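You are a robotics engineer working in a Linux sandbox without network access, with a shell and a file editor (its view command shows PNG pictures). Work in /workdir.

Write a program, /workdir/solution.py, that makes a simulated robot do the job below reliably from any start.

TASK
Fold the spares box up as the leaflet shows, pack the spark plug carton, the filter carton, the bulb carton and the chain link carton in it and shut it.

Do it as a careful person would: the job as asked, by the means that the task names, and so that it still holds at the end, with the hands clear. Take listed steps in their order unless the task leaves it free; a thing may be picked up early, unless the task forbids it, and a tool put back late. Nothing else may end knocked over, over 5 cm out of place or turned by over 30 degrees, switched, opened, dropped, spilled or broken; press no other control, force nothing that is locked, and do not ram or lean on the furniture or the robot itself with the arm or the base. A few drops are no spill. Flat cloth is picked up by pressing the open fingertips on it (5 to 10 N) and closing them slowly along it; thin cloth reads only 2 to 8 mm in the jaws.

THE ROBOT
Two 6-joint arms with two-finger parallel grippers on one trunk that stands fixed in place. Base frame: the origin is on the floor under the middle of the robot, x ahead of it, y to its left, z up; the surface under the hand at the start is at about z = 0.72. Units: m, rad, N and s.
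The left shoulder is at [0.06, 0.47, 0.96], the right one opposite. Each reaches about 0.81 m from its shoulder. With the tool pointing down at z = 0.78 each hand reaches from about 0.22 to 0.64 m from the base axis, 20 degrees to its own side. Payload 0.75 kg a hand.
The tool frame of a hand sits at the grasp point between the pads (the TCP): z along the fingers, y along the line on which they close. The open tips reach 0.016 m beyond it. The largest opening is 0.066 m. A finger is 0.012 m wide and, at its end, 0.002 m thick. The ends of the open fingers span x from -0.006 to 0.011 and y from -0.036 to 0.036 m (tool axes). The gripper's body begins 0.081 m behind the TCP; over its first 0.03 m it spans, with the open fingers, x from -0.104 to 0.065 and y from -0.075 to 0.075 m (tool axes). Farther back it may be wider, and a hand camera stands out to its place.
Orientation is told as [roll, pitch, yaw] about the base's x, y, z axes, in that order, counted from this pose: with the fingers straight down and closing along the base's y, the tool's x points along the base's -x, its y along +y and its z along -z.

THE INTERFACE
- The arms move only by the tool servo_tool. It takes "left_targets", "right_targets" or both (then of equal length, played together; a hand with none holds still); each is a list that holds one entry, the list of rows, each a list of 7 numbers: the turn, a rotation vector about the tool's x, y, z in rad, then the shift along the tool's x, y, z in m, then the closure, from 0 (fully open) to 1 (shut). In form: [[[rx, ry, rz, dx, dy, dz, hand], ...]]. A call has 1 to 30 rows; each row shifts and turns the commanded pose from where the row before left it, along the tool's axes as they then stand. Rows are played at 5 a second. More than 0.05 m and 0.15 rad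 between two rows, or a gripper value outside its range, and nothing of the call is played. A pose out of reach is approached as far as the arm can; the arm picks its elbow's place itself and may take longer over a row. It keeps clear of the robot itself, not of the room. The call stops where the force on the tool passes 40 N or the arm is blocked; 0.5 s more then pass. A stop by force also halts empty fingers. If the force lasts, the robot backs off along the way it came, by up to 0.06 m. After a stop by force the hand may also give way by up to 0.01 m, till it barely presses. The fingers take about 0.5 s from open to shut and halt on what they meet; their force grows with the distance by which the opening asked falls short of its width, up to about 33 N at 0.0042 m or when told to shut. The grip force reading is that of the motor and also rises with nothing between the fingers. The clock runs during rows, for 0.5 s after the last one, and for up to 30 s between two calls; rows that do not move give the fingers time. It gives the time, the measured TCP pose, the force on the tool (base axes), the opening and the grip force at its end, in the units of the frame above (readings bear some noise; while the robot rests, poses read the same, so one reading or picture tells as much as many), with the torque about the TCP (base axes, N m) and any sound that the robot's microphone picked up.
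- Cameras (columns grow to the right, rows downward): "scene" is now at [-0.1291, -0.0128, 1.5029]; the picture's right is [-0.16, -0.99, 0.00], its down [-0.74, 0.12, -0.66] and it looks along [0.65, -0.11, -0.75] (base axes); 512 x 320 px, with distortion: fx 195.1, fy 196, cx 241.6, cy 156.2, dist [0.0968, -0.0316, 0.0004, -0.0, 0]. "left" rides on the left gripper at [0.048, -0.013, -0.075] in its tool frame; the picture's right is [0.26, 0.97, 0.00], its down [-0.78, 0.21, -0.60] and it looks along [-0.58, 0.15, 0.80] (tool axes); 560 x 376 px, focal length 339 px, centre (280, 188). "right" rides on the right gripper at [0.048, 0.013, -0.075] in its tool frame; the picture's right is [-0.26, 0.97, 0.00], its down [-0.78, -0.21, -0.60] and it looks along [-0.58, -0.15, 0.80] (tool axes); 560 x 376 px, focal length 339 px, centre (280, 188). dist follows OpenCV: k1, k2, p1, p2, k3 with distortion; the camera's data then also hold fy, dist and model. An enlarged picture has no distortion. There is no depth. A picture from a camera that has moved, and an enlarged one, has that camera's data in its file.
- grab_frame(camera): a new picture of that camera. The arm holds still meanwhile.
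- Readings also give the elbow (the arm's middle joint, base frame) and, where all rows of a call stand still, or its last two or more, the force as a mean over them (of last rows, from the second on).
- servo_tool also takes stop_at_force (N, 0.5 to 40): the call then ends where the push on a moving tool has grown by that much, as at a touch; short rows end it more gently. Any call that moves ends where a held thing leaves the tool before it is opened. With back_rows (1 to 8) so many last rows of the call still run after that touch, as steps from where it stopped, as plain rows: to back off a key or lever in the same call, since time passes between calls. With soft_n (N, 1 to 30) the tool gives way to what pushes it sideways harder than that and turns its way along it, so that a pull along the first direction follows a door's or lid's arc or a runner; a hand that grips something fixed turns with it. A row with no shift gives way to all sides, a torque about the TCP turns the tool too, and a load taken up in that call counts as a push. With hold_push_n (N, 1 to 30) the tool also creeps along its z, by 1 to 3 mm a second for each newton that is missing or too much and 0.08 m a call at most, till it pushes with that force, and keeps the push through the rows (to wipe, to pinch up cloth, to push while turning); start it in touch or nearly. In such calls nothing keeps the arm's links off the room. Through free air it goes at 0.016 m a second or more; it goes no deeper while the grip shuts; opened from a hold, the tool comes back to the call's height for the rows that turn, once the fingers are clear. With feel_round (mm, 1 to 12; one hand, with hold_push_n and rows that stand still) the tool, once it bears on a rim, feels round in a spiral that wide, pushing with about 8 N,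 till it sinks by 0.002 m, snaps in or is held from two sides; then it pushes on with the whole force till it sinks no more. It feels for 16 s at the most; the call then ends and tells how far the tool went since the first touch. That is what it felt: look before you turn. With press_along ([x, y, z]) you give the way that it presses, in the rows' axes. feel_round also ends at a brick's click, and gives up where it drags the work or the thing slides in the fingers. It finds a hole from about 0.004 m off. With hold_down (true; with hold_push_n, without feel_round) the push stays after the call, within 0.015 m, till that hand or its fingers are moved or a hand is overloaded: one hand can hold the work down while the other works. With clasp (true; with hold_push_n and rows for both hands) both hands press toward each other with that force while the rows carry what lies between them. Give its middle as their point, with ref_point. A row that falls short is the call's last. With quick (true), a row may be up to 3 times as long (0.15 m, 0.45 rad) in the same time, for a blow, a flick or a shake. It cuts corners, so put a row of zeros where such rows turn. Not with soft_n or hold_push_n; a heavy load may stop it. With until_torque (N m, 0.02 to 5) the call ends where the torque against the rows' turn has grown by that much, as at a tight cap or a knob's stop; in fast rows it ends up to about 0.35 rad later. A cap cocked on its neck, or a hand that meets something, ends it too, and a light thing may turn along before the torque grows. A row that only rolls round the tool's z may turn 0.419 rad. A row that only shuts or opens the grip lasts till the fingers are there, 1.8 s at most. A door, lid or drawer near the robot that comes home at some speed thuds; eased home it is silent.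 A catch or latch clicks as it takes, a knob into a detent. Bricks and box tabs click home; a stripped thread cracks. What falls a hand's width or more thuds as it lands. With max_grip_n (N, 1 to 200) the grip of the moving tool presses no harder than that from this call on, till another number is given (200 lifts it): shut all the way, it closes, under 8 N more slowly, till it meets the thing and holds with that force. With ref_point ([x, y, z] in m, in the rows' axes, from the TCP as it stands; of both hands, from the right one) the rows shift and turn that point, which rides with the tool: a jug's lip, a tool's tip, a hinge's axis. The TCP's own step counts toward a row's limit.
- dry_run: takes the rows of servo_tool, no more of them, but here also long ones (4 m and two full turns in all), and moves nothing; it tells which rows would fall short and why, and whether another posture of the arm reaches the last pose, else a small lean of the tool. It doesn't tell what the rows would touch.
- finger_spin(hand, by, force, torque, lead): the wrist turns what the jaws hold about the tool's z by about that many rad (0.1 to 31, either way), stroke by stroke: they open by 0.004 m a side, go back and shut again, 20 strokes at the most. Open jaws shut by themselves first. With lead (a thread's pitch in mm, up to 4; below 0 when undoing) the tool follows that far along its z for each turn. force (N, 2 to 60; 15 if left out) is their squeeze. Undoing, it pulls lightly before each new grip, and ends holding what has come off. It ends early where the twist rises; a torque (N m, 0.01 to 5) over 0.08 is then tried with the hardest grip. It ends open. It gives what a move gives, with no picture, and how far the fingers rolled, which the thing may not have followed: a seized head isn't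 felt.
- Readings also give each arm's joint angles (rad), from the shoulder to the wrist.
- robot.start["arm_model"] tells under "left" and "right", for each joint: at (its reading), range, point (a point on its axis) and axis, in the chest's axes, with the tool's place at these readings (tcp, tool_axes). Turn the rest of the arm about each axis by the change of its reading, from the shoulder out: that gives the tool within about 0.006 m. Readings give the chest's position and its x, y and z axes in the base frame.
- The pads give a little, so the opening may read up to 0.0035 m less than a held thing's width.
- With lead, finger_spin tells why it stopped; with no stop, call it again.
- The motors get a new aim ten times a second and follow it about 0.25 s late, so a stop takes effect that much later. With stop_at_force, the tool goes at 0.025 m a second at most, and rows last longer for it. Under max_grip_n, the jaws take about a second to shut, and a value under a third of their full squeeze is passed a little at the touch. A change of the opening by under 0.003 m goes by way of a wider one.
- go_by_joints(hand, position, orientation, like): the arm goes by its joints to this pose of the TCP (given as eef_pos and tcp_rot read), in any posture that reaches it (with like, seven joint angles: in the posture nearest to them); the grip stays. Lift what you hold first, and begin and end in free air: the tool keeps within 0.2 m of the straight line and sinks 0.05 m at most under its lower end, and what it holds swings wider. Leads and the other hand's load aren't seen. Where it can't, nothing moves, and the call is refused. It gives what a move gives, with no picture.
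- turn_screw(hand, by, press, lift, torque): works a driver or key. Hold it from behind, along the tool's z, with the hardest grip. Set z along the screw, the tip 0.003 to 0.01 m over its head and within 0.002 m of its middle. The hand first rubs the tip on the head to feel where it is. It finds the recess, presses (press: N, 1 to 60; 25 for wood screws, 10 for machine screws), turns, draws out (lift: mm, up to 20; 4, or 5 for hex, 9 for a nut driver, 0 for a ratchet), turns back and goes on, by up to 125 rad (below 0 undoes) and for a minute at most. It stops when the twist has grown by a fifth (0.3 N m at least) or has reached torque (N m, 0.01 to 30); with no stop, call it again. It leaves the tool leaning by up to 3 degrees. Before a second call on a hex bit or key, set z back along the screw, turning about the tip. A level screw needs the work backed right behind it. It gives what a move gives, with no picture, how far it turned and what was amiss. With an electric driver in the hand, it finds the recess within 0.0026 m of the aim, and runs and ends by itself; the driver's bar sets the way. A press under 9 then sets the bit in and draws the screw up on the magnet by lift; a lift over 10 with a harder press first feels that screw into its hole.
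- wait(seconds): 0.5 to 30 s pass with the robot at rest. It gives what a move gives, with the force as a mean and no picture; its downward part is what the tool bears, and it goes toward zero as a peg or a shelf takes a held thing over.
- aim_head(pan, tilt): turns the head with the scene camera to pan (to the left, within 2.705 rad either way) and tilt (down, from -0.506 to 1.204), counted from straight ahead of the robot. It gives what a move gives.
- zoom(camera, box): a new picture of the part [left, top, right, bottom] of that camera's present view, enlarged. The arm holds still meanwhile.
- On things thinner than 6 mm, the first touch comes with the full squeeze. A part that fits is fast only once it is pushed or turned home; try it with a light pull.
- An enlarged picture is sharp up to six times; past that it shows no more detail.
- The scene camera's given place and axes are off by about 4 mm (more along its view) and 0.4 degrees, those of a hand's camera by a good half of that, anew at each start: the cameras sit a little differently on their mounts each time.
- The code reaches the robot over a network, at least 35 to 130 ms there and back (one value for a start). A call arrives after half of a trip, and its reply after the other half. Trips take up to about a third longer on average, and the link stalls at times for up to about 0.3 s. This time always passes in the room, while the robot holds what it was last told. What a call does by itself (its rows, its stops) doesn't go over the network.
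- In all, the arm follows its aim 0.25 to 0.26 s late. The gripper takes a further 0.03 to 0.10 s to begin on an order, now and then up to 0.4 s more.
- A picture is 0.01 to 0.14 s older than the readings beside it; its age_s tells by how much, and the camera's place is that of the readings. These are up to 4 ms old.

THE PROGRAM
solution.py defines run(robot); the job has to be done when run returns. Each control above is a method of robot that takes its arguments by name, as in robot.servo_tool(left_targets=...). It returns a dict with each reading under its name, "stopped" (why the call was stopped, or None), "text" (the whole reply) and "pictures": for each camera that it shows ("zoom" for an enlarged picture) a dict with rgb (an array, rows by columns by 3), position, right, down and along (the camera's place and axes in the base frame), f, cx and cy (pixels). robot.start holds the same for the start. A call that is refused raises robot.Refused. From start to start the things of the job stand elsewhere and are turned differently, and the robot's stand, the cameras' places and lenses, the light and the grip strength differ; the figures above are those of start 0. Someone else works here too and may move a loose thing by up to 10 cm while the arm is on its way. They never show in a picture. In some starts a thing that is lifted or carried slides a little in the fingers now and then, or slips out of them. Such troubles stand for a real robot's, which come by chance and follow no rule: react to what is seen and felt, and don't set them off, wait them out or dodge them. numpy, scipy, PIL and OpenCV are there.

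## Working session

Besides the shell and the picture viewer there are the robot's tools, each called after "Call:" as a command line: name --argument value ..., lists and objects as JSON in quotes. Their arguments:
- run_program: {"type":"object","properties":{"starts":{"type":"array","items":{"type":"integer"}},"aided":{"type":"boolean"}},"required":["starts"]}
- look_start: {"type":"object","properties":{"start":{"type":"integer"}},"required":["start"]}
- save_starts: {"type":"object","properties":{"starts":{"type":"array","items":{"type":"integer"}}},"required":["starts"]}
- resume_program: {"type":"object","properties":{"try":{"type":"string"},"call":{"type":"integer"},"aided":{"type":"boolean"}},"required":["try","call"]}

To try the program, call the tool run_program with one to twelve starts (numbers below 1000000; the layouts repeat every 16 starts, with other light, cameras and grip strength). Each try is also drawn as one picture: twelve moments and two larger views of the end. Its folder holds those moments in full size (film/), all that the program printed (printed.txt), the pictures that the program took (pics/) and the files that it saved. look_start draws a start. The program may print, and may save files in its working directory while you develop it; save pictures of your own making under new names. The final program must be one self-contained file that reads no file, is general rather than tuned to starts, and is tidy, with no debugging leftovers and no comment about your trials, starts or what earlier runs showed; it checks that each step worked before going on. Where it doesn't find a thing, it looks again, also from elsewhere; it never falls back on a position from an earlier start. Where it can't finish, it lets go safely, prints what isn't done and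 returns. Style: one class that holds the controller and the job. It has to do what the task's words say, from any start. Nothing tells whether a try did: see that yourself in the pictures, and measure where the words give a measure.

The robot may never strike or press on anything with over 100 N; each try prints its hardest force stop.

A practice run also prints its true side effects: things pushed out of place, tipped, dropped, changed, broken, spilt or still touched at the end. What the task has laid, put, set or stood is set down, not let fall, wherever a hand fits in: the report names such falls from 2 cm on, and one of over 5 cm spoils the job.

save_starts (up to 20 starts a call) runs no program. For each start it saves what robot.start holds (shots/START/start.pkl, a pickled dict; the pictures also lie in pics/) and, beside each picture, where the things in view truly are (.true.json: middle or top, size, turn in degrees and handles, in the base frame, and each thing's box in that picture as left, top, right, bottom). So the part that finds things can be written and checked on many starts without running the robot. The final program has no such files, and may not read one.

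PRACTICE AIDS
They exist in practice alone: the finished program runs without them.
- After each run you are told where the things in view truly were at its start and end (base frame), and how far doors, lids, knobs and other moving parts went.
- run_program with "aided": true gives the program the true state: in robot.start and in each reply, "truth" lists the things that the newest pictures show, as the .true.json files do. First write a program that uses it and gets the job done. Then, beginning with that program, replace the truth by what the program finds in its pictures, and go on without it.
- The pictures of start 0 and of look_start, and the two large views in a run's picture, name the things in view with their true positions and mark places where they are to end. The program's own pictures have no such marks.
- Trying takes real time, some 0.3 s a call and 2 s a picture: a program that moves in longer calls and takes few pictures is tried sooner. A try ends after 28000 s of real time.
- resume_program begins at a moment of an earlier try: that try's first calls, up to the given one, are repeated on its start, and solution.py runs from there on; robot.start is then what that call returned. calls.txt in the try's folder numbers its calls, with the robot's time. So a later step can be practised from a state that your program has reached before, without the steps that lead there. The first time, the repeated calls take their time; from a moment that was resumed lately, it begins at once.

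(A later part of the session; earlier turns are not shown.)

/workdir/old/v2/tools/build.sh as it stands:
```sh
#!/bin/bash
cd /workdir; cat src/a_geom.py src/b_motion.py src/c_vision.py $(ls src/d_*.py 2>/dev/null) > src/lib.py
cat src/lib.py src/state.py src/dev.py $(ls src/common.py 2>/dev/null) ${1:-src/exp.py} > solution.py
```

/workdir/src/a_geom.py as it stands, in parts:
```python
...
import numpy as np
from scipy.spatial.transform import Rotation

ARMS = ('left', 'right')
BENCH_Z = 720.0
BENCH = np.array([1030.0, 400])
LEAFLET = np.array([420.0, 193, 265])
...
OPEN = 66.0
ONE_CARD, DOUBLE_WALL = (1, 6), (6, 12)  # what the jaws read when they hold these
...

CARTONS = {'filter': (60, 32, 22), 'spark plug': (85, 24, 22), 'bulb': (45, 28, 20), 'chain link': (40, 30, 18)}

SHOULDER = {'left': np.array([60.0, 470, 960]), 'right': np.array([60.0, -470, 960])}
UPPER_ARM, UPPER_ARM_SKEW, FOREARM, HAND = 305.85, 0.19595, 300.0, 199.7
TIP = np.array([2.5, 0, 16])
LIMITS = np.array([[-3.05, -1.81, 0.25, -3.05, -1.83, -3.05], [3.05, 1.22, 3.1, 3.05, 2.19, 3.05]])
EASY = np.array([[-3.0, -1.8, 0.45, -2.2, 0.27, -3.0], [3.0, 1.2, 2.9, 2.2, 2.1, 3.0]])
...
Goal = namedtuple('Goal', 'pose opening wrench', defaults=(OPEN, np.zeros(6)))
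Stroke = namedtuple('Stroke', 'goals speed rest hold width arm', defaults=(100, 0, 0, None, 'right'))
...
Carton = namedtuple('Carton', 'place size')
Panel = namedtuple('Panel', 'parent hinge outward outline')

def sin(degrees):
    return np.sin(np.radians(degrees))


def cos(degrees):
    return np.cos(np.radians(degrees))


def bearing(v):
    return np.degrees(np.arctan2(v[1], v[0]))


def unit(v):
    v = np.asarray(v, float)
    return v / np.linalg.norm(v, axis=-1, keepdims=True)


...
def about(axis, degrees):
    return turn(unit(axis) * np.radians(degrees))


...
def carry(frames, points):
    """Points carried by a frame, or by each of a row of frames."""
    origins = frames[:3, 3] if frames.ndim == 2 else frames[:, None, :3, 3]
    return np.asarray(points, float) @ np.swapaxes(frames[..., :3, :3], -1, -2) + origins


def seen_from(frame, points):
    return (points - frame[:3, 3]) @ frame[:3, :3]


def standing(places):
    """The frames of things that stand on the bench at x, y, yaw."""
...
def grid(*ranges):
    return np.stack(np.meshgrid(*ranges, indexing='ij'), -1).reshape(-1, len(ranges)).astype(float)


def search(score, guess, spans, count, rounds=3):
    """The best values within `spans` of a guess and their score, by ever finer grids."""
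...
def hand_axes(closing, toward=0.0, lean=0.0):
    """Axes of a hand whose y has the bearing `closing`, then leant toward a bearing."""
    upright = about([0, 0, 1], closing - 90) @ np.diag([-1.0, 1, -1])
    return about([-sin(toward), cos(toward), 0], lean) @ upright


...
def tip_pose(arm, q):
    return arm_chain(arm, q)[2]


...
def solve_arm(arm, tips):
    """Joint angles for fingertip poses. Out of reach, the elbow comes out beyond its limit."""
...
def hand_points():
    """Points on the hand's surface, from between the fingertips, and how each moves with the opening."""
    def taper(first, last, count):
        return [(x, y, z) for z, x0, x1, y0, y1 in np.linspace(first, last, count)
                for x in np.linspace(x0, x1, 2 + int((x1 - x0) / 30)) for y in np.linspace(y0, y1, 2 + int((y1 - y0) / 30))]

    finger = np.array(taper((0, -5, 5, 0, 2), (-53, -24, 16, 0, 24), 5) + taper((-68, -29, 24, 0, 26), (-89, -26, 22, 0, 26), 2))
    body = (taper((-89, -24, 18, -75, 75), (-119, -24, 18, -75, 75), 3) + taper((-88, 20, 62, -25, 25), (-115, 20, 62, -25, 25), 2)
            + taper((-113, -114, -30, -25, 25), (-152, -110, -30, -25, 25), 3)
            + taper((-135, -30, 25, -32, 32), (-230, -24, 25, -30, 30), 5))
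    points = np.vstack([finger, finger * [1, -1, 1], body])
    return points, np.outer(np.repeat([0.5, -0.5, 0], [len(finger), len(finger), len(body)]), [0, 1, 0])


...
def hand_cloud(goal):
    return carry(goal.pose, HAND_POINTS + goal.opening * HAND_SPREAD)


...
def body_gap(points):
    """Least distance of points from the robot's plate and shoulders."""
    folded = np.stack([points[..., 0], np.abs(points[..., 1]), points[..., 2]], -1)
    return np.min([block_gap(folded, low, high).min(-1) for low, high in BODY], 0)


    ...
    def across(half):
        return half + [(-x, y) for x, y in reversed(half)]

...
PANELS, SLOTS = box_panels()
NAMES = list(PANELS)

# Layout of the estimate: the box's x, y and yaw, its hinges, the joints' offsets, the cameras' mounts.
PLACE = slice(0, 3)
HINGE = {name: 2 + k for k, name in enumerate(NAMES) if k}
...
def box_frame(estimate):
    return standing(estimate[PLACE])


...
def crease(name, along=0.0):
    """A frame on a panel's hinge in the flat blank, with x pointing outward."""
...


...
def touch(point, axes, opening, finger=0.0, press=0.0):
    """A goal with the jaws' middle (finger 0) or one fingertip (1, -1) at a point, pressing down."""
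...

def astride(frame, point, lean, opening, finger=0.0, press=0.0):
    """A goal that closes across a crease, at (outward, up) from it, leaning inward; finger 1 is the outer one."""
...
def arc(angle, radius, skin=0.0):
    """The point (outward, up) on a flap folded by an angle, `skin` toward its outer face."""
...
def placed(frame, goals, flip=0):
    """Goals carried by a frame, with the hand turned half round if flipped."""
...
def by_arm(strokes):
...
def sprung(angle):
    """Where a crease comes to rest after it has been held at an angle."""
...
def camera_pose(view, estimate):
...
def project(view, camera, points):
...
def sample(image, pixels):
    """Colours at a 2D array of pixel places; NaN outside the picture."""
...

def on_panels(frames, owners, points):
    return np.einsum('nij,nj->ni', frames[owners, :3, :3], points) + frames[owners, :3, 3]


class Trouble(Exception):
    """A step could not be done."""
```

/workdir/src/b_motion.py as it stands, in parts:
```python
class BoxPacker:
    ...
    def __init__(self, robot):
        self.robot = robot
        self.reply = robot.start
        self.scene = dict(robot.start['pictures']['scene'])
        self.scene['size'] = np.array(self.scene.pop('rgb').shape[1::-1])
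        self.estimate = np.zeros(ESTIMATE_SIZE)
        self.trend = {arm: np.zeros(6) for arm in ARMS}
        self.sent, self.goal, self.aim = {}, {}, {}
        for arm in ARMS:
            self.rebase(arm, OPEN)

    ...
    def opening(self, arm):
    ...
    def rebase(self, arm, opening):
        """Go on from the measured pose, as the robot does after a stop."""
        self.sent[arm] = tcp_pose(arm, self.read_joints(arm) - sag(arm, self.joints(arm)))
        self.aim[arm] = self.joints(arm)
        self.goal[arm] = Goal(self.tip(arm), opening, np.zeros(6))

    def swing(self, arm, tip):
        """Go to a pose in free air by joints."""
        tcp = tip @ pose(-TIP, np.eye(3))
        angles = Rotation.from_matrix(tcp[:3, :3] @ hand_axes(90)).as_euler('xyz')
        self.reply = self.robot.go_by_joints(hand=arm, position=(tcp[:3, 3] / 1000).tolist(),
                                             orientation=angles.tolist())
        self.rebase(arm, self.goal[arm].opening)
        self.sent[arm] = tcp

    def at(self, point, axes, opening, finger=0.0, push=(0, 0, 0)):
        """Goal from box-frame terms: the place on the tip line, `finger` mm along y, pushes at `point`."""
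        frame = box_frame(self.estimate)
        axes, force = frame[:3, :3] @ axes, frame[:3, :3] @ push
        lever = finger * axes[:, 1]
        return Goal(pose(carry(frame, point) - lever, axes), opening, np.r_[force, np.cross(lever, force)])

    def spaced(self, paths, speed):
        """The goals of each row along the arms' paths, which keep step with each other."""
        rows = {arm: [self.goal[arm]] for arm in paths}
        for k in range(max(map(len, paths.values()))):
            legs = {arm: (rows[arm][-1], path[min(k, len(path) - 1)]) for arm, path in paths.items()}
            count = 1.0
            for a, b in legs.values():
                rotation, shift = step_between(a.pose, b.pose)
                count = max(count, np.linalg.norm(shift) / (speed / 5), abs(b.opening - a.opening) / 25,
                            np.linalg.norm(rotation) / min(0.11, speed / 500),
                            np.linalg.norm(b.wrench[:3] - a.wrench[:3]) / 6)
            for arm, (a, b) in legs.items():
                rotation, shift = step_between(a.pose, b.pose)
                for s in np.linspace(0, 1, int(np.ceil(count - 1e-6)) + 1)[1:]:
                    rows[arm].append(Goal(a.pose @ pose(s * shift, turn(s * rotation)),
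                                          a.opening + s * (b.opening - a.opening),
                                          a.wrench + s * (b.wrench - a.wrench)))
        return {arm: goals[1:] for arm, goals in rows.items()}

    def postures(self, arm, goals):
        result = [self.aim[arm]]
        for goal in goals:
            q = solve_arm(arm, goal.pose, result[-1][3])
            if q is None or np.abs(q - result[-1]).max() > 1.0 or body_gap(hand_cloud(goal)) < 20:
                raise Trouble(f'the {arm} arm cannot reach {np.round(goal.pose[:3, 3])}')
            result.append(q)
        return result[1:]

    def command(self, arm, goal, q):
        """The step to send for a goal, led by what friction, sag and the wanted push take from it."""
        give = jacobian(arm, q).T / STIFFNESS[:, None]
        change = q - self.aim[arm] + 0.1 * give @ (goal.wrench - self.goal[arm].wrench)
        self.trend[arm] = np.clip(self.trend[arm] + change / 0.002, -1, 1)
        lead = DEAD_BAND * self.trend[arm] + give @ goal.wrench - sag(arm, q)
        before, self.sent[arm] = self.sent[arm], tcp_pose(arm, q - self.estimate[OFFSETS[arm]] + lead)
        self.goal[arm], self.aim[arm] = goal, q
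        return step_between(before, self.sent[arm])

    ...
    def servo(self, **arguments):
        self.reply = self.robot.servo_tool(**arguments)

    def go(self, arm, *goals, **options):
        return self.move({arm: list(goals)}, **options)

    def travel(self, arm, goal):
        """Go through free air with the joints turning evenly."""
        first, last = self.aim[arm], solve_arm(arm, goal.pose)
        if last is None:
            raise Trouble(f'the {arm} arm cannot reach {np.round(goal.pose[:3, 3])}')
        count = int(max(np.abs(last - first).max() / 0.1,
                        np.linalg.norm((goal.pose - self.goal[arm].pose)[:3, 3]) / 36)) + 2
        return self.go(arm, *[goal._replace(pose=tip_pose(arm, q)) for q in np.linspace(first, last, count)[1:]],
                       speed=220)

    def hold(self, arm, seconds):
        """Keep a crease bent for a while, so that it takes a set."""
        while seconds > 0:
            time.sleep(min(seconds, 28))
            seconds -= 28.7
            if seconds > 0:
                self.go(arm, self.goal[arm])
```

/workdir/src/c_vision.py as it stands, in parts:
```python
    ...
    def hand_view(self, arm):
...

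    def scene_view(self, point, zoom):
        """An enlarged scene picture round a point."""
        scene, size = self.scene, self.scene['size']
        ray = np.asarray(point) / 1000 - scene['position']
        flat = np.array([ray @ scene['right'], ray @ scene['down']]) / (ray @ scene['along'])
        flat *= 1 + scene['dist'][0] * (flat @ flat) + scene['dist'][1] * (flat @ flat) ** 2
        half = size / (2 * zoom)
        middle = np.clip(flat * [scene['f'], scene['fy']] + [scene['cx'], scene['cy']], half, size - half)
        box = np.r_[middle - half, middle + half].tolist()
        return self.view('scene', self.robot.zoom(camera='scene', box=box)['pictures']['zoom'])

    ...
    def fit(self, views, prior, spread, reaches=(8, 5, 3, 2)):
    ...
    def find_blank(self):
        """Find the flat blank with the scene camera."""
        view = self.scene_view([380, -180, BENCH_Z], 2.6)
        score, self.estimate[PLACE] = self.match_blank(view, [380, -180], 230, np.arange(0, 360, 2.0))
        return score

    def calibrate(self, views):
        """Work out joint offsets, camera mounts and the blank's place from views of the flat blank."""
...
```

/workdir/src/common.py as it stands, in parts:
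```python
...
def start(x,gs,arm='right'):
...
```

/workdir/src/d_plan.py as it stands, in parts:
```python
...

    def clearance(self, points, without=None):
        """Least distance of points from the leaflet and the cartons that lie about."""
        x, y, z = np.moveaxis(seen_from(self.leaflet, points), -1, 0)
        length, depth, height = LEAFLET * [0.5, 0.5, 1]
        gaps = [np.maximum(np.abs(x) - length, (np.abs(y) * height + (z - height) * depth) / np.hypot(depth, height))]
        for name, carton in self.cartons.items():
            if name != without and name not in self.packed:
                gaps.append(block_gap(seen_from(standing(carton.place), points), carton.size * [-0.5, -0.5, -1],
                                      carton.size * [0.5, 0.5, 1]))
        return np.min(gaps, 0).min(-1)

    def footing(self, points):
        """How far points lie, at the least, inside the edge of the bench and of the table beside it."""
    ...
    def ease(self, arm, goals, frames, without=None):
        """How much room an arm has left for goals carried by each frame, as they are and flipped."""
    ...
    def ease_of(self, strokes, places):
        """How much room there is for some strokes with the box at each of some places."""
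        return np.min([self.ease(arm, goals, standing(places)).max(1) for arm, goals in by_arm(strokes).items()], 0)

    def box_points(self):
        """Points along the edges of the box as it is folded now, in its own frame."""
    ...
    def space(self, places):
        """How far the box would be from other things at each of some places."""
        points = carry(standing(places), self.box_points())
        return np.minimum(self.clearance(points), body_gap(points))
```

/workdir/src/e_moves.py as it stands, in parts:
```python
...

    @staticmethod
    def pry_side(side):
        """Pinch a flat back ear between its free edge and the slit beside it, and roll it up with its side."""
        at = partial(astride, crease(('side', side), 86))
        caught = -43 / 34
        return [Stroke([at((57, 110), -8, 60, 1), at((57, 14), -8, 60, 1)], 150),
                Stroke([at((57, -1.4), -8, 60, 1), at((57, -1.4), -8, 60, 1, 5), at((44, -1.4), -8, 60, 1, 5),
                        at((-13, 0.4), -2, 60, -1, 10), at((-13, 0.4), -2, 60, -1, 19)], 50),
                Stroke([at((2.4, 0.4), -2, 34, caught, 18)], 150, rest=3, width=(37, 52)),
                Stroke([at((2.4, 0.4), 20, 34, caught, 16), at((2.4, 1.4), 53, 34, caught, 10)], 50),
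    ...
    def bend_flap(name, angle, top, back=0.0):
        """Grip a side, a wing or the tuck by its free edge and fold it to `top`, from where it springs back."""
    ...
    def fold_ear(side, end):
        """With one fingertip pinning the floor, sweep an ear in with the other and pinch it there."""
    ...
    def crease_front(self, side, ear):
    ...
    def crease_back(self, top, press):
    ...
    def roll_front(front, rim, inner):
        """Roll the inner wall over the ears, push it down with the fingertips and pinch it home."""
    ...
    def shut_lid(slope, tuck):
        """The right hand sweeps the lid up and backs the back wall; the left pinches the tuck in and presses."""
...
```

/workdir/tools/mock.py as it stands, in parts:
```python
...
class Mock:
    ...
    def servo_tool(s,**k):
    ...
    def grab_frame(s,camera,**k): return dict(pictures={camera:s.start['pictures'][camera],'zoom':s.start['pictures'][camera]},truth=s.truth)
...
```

```bash
cd /workdir && python - <<'E'
s=open('src/a_geom.py').read()
s=s.replace("(-53, -24, 16, 0, 24), 5)","(-53, -24, 16, 0, 24), 7)")
s=s.replace('''CARTONS = {'filter': (60, 32, 22), 'spark plug': (85, 24, 22), 'bulb': (45, 28, 20), 'chain link': (40, 30, 18)}
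''','''# For each carton: its size, its colour as log(red / green) and log(blue / green), and its place in the box.
CARTONS = {'filter': ((60, 32, 22), (-0.6, 0.48), (-10, 8)),
           'spark plug': ((85, 24, 22), (0.12, -1.15), (-51, 8)),
           'bulb': ((45, 28, 20), (1.1, -0.1), (41, 33)),
           'chain link': ((40, 30, 18), (-0.7, -0.5), (41, -17))}
WOOD_COLOUR = np.array([0.2, -0.24])
''')
s=s.replace('''TIP = np.array([2.5, 0, 16])
''','''HOME = {'left': np.array([330.0, 400, 1000]), 'right': np.array([330.0, -580, 1020])}
TIP = np.array([2.5, 0, 16])
SIGHT = {'left': np.array([-0.46, 0.13, 0.88]), 'right': np.array([-0.46, -0.13, 0.88])}
''')
s=s.replace("Panel = namedtuple(","Task = namedtuple('Task', 'name ways outcome focus rests')\nPanel = namedtuple(")
s=s.replace('''def on_panels(''','''def largest_patch(mask):
    count, labels, stats, _ = cv2.connectedComponentsWithStats(mask.astype(np.uint8))
    return labels == 1 + stats[1:, cv2.CC_STAT_AREA].argmax() if count > 1 else mask > 0


def on_panels(''')
open('src/a_geom.py','w').write(s)

s=open('src/b_motion.py').read()
s=s.replace('''        self.scene = dict(robot.start['pictures']['scene'])
        self.scene['size'] = np.array(self.scene.pop('rgb').shape[1::-1])
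''','''        self.scene = self.bench = self.leaflet = self.table_from = None
        self.cartons = {}
        self.clicks = 0
''')
i=s.index('    def at(self'); j=s.index('    def spaced')
s=s[:i]+s[j:]
i=s.index('    def postures'); j=s.index('    def command')
s=s[:i]+'''    def postures(self, arm, goals):
        q = solve_arm(arm, np.array([goal.pose for goal in goals]))
        if ((q < LIMITS[0]) | (q > LIMITS[1]) | (np.abs(np.diff([self.aim[arm], *q], axis=0)) > 1)).any():
            raise Trouble(f'the {arm} arm cannot reach {np.round(goals[-1].pose[:3, 3])}')
        return q

'''+s[j:]
s=s.replace('''        self.reply = self.robot.servo_tool(**arguments)
''','''        self.reply = self.robot.servo_tool(**arguments)
        self.clicks += self.reply['text'].count('click')
''')
i=s.index('    def travel')
s=s[:i]+'''    def travel(self, arm, goal):
        """Go through free air with the joints turning evenly, arching over whatever is in the way."""
        first, last = self.aim[arm], solve_arm(arm, goal.pose)
        other, = set(ARMS) - {arm}
        things = cKDTree(np.vstack([carry(box_frame(self.estimate), self.box_points()), hand_cloud(self.goal[other])]))

        def route(lift, pull):
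            arch = np.array([0, -lift - pull, pull, 0, 0, 0])
            count = 2 + int((np.abs(last - first) / [0.07, 0.07, 0.1, 0.1, 0.1, 0.11]).max() + (2 * lift + pull) / 0.08)
            return [goal._replace(pose=tip_pose(arm, first + s * (last - first) + np.sin(np.pi * s) * arch))
                    for s in np.linspace(0, 1, count)[1:]]

        def air(goals):
            points = np.vstack([hand_cloud(step) for step in [self.goal[arm]] + goals])
            return min(45, things.query(points)[0].min(), self.clearance(points), body_gap(points) - 10,
                       points[:, 2].min() - BENCH_Z)

        routes = [route(lift, pull) for pull in (0, 0.3) for lift in (0, 0.12, 0.25, 0.4)]
        return self.go(arm, *max(routes, key=lambda goals: air(goals) - 0.2 * len(goals)), speed=240)

    def rise(self, arm, opening=None):
        """Let go of whatever the hand holds and take it up and away."""
        now = self.goal[arm].pose
        loose = Goal(pose([0, 0, 2], np.eye(3)) @ now, opening or min(OPEN, self.opening(arm) + 20))
        for back, up in ((20, 90), (60, 50), (90, 0), (40, 0), (0, 0)):
            try:
                return self.go(arm, loose, loose, loose, loose._replace(
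                    pose=pose([0, 0, up], np.eye(3)) @ now @ pose([0, 0, -back], np.eye(3))), speed=90)
            except Trouble:
                continue

'''
open('src/b_motion.py','w').write(s)
s=open('src/a_geom.py').read().replace('from scipy.spatial.transform','from scipy.spatial import cKDTree\nfrom scipy.spatial.transform'); open('src/a_geom.py','w').write(s)

s=open('src/c_vision.py').read()
s=s.replace('''    def scene_view(self, point, zoom):
        """An enlarged scene picture round a point."""
        scene, size = self.scene, self.scene['size']
''','''    def scene_view(self, point, width):
        """An enlarged scene picture round a point, about `width` mm across."""
        scene, size = self.scene, np.array(self.scene['rgb'].shape[1::-1])
''').replace('''        half = size / (2 * zoom)
''','''        half = size / 2 * min(1.0, width * scene['f'] / (1000 * (ray @ scene['along']) * size[0]))
''').replace("self.scene_view([380, -180, BENCH_Z], 2.6)","self.scene_view([400, -180, BENCH_Z], 900)")
s+='''    def find_rectangle(self, view, image, frame, size, guess, spans):
        """Where a rectangle that stands in `frame` on the bench is brightest against its surroundings."""
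        rings = np.array([[*(np.array(size) / 2 + out) * side, 0] for out in (-24, -12, -3, 3, 12, 24)
                          for t in np.linspace(-1, 1, 15) for side in ((t, 1), (t, -1), (1, t), (-1, t))])
        weights, camera = np.repeat([2.0, -2], len(rings) // 2) / len(rings), camera_pose(view, self.estimate)

        def contrast(places):
            return np.nan_to_num(sample(image, project(view, camera, carry(standing(places) @ frame, rings)))) @ weights

        return search(contrast, np.array(guess), spans, 11)

    def find_room(self):
        """Find the bench, the leaflet on it, and where the pale table that is level with it begins."""
        view = self.scene_view([520, -30, BENCH_Z + 40], 1500)
        rgb = cv2.GaussianBlur(view.rgb, (0, 0), 0.8) + 8
        warmth = np.clip(np.log(rgb[..., 0] / rgb[..., 2]), 0.1, 0.5)
        light = rgb[..., 2] / np.percentile(rgb[..., 2], 97)
        place, _ = self.find_rectangle(view, warmth, np.eye(4), BENCH, [460, -80, 45], [200, 200, 25])
        self.bench = standing(place)
        length, depth, height = LEAFLET
        face = pose([0, depth / 4, height / 2], about([1, 0, 0], bearing([-depth / 2, height])))
        place, contrast = self.find_rectangle(view, np.clip(light, 0.4, 0.85) - warmth, face, (length, np.hypot(depth / 2, height)),
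                                              [*carry(self.bench, [280, -90, 0])[:2], place[2]], [140, 140, 20])
        self.leaflet = standing(place)
        along = np.arange(-BENCH[0] / 2, 50, 10)
        strip = carry(self.bench, grid(along, np.arange(-330, -229, 20), [0])).reshape(len(along), -1, 3)
        shade = np.nan_to_num(np.median(sample(light, project(view, camera_pose(view, self.estimate), strip)), 1))
        steps = [np.median(shade[k:k + 12]) + shade[k] - shade[k - 5:k].mean() - shade[k - 2] for k in range(5, len(along) - 6)]
        self.table_from = along[5 + np.argmax(steps)] if max(steps) > 0.3 else np.inf
        return contrast

    def carton_outline(self, view, name, near, reach):
        """Pixels on the hull of a carton's colour near a place; None if there is too little of it."""
        rgb = np.log(cv2.GaussianBlur(view.rgb, (0, 0), 0.7) + 8)
        tint, own = rgb[..., ::2] - rgb[..., 1:2] - WOOD_COLOUR, CARTONS[name][1] - WOOD_COLOUR
        share = tint @ own / (own @ own)
        camera = camera_pose(view, self.estimate)
        rays = np.dstack([(np.dstack(np.indices(share.shape)[::-1]) - view.centre) / view.f, np.ones_like(share)]) @ camera[:3, :3].T
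        depth = (BENCH_Z + 20 - camera[2, 3]) / np.minimum(rays[..., 2], -0.05)
        close = np.linalg.norm(camera[:2, 3] + depth[..., None] * rays[..., :2] - near, axis=2) < reach
        mask = (share > 0.5) & (unit(tint + 1e-6) @ unit(own) > 0.92) & close
        patch = largest_patch(cv2.morphologyEx(mask.astype(np.uint8), cv2.MORPH_CLOSE, np.ones((9, 9))))
        if ((depth[patch] / view.f) ** 2).sum() > 200:
            return cv2.convexHull(np.argwhere(patch)[:, ::-1].copy())[:, 0]

    def fit_carton(self, name, views, near, reach, stances):
        """The carton, lying on one of some sides, that best explains its outlines in views, and the misfit in mm."""
        ways = np.stack([cos(np.arange(0, 360, 10)), sin(np.arange(0, 360, 10))])
        seen = [(view, camera_pose(view, self.estimate), outline) for view in views
                for outline in [self.carton_outline(view, name, near, reach)] if outline is not None]
        if not seen:
            return None, np.inf
        view, camera, outline = seen[0]
        ray = camera[:3, :3] @ [*(outline.mean(0) - view.centre) / view.f, 1]
        guess = np.r_[(camera[:3, 3] + ray * (BENCH_Z + 12 - camera[2, 3]) / ray[2])[:2], 0]

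        def match(size, places):
            corners, total = carry(standing(places), size * grid([-0.5, 0.5], [-0.5, 0.5], [0, 1])), 0
            for view, camera, outline in seen:
                over = (outline @ ways).max(0) + 0.3 - (project(view, camera, corners) @ ways).max(1)
                over *= seen_from(camera, corners[0, 0])[2] / view.f
                total -= np.where(over > 0, over, np.log1p(np.abs(over))).mean(1) / len(seen)
            return total

        fits = [(*search(partial(match, size), guess, [20, 20, 90], 8, 4), size) for size in stances]
        place, score, size = max(fits, key=lambda fit: fit[1])
        return Carton(place, size), -score

'''
open('src/c_vision.py','w').write(s)

s=open('src/e_moves.py').read()
i=s.index('    @staticmethod\n    def press_rim'); j=s.index('    @staticmethod\n    def shut_lid')
s=s[:i]+'''    @staticmethod
    def press_rim(force):
        """Press on the front wall's rim, so that the tabs go home in their slots."""
        def at(height, press=0):
            return touch(np.array([0, -68.0, height]), hand_axes(0), 20, 0, press)

        return [Stroke([at(110), at(62)]), Stroke([at(52), at(51, force)], 40, rest=3), Stroke([at(53), at(110)])]

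'''+s[j:]
open('src/e_moves.py','w').write(s)

s=open('src/d_plan.py').read()
s=s.replace("if name != without and name not in self.packed:","if name not in without:").replace("without=None","without=()")
s=s.replace("self.ease(arm, goals, standing(places)).max(1)","self.ease(arm, goals, standing(places), self.inside()).max(1)")
s=s.replace("np.minimum(self.clearance(points), body_gap(points))","np.minimum(self.clearance(points, self.inside()), body_gap(points))")
s+='''    def inside(self):
        """The names of the cartons that lie in the box."""
        return [name for name, carton in self.cartons.items()
                if (np.abs(seen_from(box_frame(self.estimate), standing(carton.place)[:3, 3])[:2]) < (80, 62)).all()]

    def room_for(self, task, places):
        """How much room there is for the best way to do a task, with the box at each of some places."""
        room = self.footing(carry(standing(places), FLOOR_RESTS + task.rests)) + 10
        firm = room > 0
        if firm.any():
            room[firm] = np.minimum(room[firm], np.max([self.ease_of(way, places[firm]) for way in task.ways], 0))
        return room

    def stations(self, stages, turns):
        """Places for the box, best first, where as much as can be of the coming stages of tasks can be done."""
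        here = self.estimate[PLACE]
        places = grid(np.arange(290, 620, 18), np.arange(-500, 0, 18), here[2] + turns)
        places = places[self.footing(carry(standing(places), FLOOR_RESTS)) > 0]
        places = places[self.space(places) > 18]
        done, room, open_to = np.zeros(len(places)), np.full(len(places), 22.0), np.arange(len(places))
        for stage in stages:
            rooms = np.array([self.room_for(task, places[open_to]) for task in stage])
            done[open_to] += (rooms > 7).sum(0)
            room[open_to] = np.minimum(room[open_to], np.where(rooms > 7, rooms, 99).min(0))
            open_to = open_to[(rooms > 7).all(0)]
        off_bench = np.abs(seen_from(self.bench, standing(places)[:, :3, 3])[:, 1]) - 120
        merit = (12 * done + room - np.linalg.norm((places - here) / [50, 50, 25], axis=1)
                 - np.maximum(off_bench, 0) / 20 - np.maximum(340 - places[:, 0], 0) / 8)
        return places[done > 0][np.argsort(-merit[done > 0])]

    def holds(self):
        """The ways to take hold of the box as it is now: goals that come to it, the hold, and what the jaws read."""
        def by_wall(frame, angle, width):
            come = [astride(frame, arc(angle, 48) + (0, up), 0, 40) for up in (62, -6)] + [astride(frame, arc(angle, 22), 0, 40)]
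            return come, astride(frame, (0, 19), 0, 0), width

        ways = [by_wall(crease(('side', side)), self.angle(('side', side)), ONE_CARD)
                for side in (1, -1) if self.angle(('side', side)) > 55]
        if self.front_is_shut():
            ways.append(by_wall(crease('front') @ pose([-3.5, 0, 0], np.eye(3)), 90, DOUBLE_WALL))
        for closing in () if ways else (0, 90):
            spot = partial(touch, axes=hand_axes(closing), opening=OPEN)
            ways.append(([spot(np.array([-30, -30, up])) for up in (110, 15, 2)], spot(np.array([-30, -30, 0]), press=10), None))
        return ways

    def haul(self, target):
        """Strokes that take the box to a place without brushing anything; None if there are none."""
        here, frame = self.estimate[PLACE], box_frame(self.estimate)
        share = np.linspace(0, 1, 8 + int(abs(target[2] - here[2]) / 8))[:, None]
        for bow in (0, 70, 140):
            path = here + share * (target - here) - bow * np.sin(np.pi * share) * self.bench[:3, 0]
            space = self.space(path)
            if space.min() < min(space[0] - 2, 12):
                continue
            shifts, ways = np.linalg.inv(frame) @ standing(path), []
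            for come, hold, width in self.holds():
                lifted = [placed(pose([0, 0, 2], np.eye(3)) @ shift, [hold])[0] for shift in shifts]
                ways.append([Stroke(come, 130), Stroke([hold], 50, rest=3, width=width), Stroke(lifted, 80, width=width),
                             Stroke(placed(shifts[-1], [hold, come[-1]] + come[::-1]), 130)])
            rooms = [self.ease_of(way, here[None])[0] for way in ways]
            if max(rooms) > 1:
                return ways[np.argmax(np.minimum(rooms, 25))]

    def outlooks(self, arm, point, distance, leans=(0,)):
        """Goals within easy reach from which a hand's camera sees a point between the open fingers."""
        hands = [hand_axes(closing, toward, lean) for lean in leans for toward in range(0, 360, 60 if lean else 360)
                 for closing in range(0, 360, 20)]
        goals = [Goal(pose(point - distance * axes @ SIGHT[arm], axes)) for axes in hands]
        return [goal for goal in goals if self.ease(arm, [goal], np.eye(4)[None])[0, 0] > 15]

'''
open('src/d_plan.py','w').write(s)
s=open('src/a_geom.py').read().replace('''NAMES = list(PANELS)
''','''NAMES = list(PANELS)
FLOOR_RESTS = [(x, y, 0) for x in (-60, 60) for y in (-55, 55)]
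LID_RESTS = [(-70, 240, 0), (70, 240, 0)]
'''); open('src/a_geom.py','w').write(s)
E
cat > src/f_job.py <<'E'
    # ---- The job ----

    def angle(self, name):
        return self.estimate[HINGE[name]]

    def front_is_shut(self):
        return self.angle('front') > 80 and self.angle('rim') + self.angle('inner') > 165

    def survey(self):
        """Find everything, and learn from the flat blank where the hands and cameras truly are."""
        for arm in ARMS:
            self.swing(arm, pose(HOME[arm], hand_axes(90)))
        self.reply = self.robot.aim_head(pan=-0.12, tilt=0.82)
        self.scene = self.robot.grab_frame(camera='scene')['pictures']['scene']
        self.find_room()
        for _ in range(3):
            self.find_blank()
            frame = box_frame(self.estimate)
            views = [self.scene_view(carry(frame, [0, 20, 0]), 600)]
            for arm, spot in (('left', [0, -70, 0]), ('right', [0, 30, 0])):
                goals = [goal for distance in (200, 280) for goal in self.outlooks(arm, carry(frame, spot), distance, (0, 25))
                         if goal.pose[2, 3] > BENCH_Z + 130]
                for goal in self.spread_out(arm, goals, 5):
                    self.travel(arm, goal)
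                    views.append(self.hand_view(arm))
                self.go_home(arm)
            views.append(self.scene_view(carry(frame, [0, 20, 0]), 600))
            self.calibrate(views)
            break
        self.find_room()
        self.find_cartons(CARTONS)

    def spread_out(self, arm, goals, count):
        """Some of the goals, with postures as unlike each other as can be."""
        q = solve_arm(arm, np.array([goal.pose for goal in goals]))
        chosen = [q[:, 5].argmin()]
        while len(chosen) < count:
            chosen.append(np.linalg.norm((q[:, None] - q[chosen]) * [3, 2, 1, 1, 1.5, 0.6], axis=2).min(1).argmax())
        return [goals[k] for k in sorted(chosen, key=lambda k: q[k, 5])]

    def go_home(self, arm):
        self.travel(arm, Goal(pose(HOME[arm], hand_axes(90))))

    def find_cartons(self, names):
        middle = carry(self.leaflet, [-50, 190, 0])
        view = self.scene_view(middle, 700)
        for name in names:
            carton, misfit = self.fit_carton(name, [view], middle[:2], 400, [np.array(CARTONS[name][0], float)])
            if carton is None:
                raise Trouble(f'the {name} carton is not to be seen')
            self.cartons[name] = carton

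    def look(self, focus, hinges):
        """Measure the box's place and some of its hinges, with the scene camera and the right hand's."""
        point = carry(box_frame(self.estimate), focus)
        head = unit(point[:2] - 1000 * np.array(self.scene['position'][:2]))

        def merit(goal):
            turned = np.abs(solve_arm('right', goal.pose) - self.aim['right']).max()
            return min(unit(goal.pose[:2, 3] - point[:2]) @ head, 0.4) - 0.15 * turned

        goal = max(self.outlooks('right', point, 260, (0, 12)), key=merit)
        self.travel('right', goal)
        if self.jolted['right']:
            self.swing('right', goal.pose)
        points = self.box_points()
        middle = carry(box_frame(self.estimate), (points.min(0) + points.max(0)) / 2)
        self.measure([self.scene_view((point + middle) / 2, 520), self.hand_view('right')], hinges)

    def perform(self, strokes):
        """Do strokes on the box. Returns whether all went as planned; if not, the hands have let go."""
        frame, flips = box_frame(self.estimate), {}
        for arm, goals in by_arm(strokes).items():
            flips[arm] = self.ease(arm, goals, frame[None], self.inside())[0].argmax()
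            self.travel(arm, placed(frame, goals, flips[arm])[0])
        for stroke in strokes:
            free = self.go(stroke.arm, *placed(frame, stroke.goals, flips[stroke.arm]), speed=stroke.speed, rest=stroke.rest)
            if not free or stroke.width and not stroke.width[0] < self.opening(stroke.arm) < stroke.width[1]:
                for arm in flips:
                    self.rise(arm)
                return False
            time.sleep(stroke.hold)
        return True

    def make_room(self, stages):
        """Move the box to where the next of the coming tasks can be done."""
        flat = max(self.angle(('side', side)) for side in (1, -1)) <= 55
        for target in self.stations(stages, np.zeros(1) if flat else np.arange(-180, 180, 9.0))[:400]:
            strokes = self.haul(target)
            if strokes:
                if self.perform(strokes):
                    self.estimate[PLACE] = target
                return self.look([0, 0, 20], [])
        raise Trouble(f'there is no room to {stages[0][0].name}')

    def folding_tasks(self):
        """What is left of the folding, as stages in the leaflet's order; within a stage the order is free."""
        angle, stages = self.angle, [[] for _ in range(9)]

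        def bend(name, start, top, focus, rests, back=0.0):
            return Task(f'fold up {name}', [self.bend_flap(name, start, top, back)], {name: sprung(top)}, focus, rests)

        back = max(angle('back'), 4.0)
        for s in (1, -1):
            if angle(('side', s)) < 15:
                stages[0].append(Task('raise a side', [self.pry_side(s)], {('side', s): 23}, (70 * s, 0, 10), [(140 * s, 86, 0)]))
            if angle(('side', s)) < 60:
                stages[angle(('side', s)) < 15].append(bend(('side', s), max(angle(('side', s)), 15), 136, (50 * s, 0, 20), []))
            for name, end in (('front ear', -1), ('back ear', 1)):
                if angle((name, s)) < 68:
                    stages[2].append(Task('fold in an ear', [self.fold_ear(s, end)], {(name, s): 85},
                                          (40 * s, 35 * end, 20), [(110 * s, 80 * end, 0)]))
            if angle(('wing', s)) < 78:
                stages[6].append(bend(('wing', s), angle(('wing', s)), 146, (40 * s, 160, 20), LID_RESTS, back))
        if not self.front_is_shut():
            if angle('front') < 30:
                ways = [self.crease_front(s, max(angle(('back ear', s)), 68)) for s in (1, -1)]
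                stages[3].append(Task('raise the front wall', ways, {'front': 48}, (0, -70, 30), [(0, -170, 0)]))
            ways = [self.roll_front(angle('front') if angle('front') >= 30 else 48, angle('rim'), angle('inner'))]
            shut = {'front': 90, 'rim': 80, 'inner': 100, **{(name, s): 89 for name in ('side', 'front ear') for s in (1, -1)}}
            stages[4].append(Task('fold the inner wall over', ways, shut, (0, -50, 30), []))
        if angle('back') < 2.5:
            stages[5].append(Task('crease the back wall', [self.crease_back(40, 7)], {'back': 4.7}, (0, 110, 10), LID_RESTS))
        if angle('tuck') < 58:
            stages[7].append(bend('tuck', angle('tuck'), 118, (0, 200, 20), LID_RESTS, back))
        if angle('back') < 28:
            stages[8].append(Task('raise the back wall', [self.crease_back(88, 5)], {'back': 37, 'lid': 7}, (0, 90, 50), LID_RESTS))
        return [stage for stage in stages if stage]

    def shutting_task(self):
        slope = self.angle('back') + 0.7 * self.angle('lid') if self.angle('back') >= 28 else 42
        return Task('shut the lid', [self.shut_lid(slope, max(self.angle('tuck'), 58))],
                    {'back': 89, 'lid': 90, 'tuck': 89}, (0, 0, 50), [])

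    def attempt(self, stages):
        """Do a task of the first stage if there is room for one here, else move the box."""
        here = self.estimate[None, PLACE]
        tasks = [task for task in stages[0] if self.room_for(task, here)[0] > 0]
        if not tasks:
            return self.make_room(stages)
        task = min(tasks, key=lambda task: self.room_for(task, here)[0])
        if self.perform(max(task.ways, key=lambda way: self.ease_of(way, here)[0])):
            for name, angle in task.outcome.items():
                self.estimate[HINGE[name]] = angle
        self.look(task.focus, task.outcome)

    def fold_box(self):
        for _ in range(45):
            stages = self.folding_tasks()
            if not stages:
                return
            self.attempt(stages + [[self.shutting_task()]])
        raise Trouble(f'could not {stages[0][0].name}')

E
python - <<'E'
s=open('/workdir/src/b_motion.py').read()
s=s.replace("        self.clicks = 0\n","        self.clicks = 0\n        self.jolted = dict.fromkeys(ARMS, False)\n")
s=s.replace("        self.sent[arm] = tcp\n","        self.sent[arm], self.jolted[arm] = tcp, False\n")
s=s.replace("                    self.rebase(arm, self.goal[arm].opening)\n","                    self.rebase(arm, self.goal[arm].opening)\n                    self.jolted[arm] = True\n")
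open('/workdir/src/b_motion.py','w').write(s)
s=open('/workdir/src/f_job.py').read().replace("stages[angle(('side', s)) < 15]","stages[int(angle(('side', s)) < 15)]"); open('/workdir/src/f_job.py','w').write(s)
E
```

```text
(no output)
```

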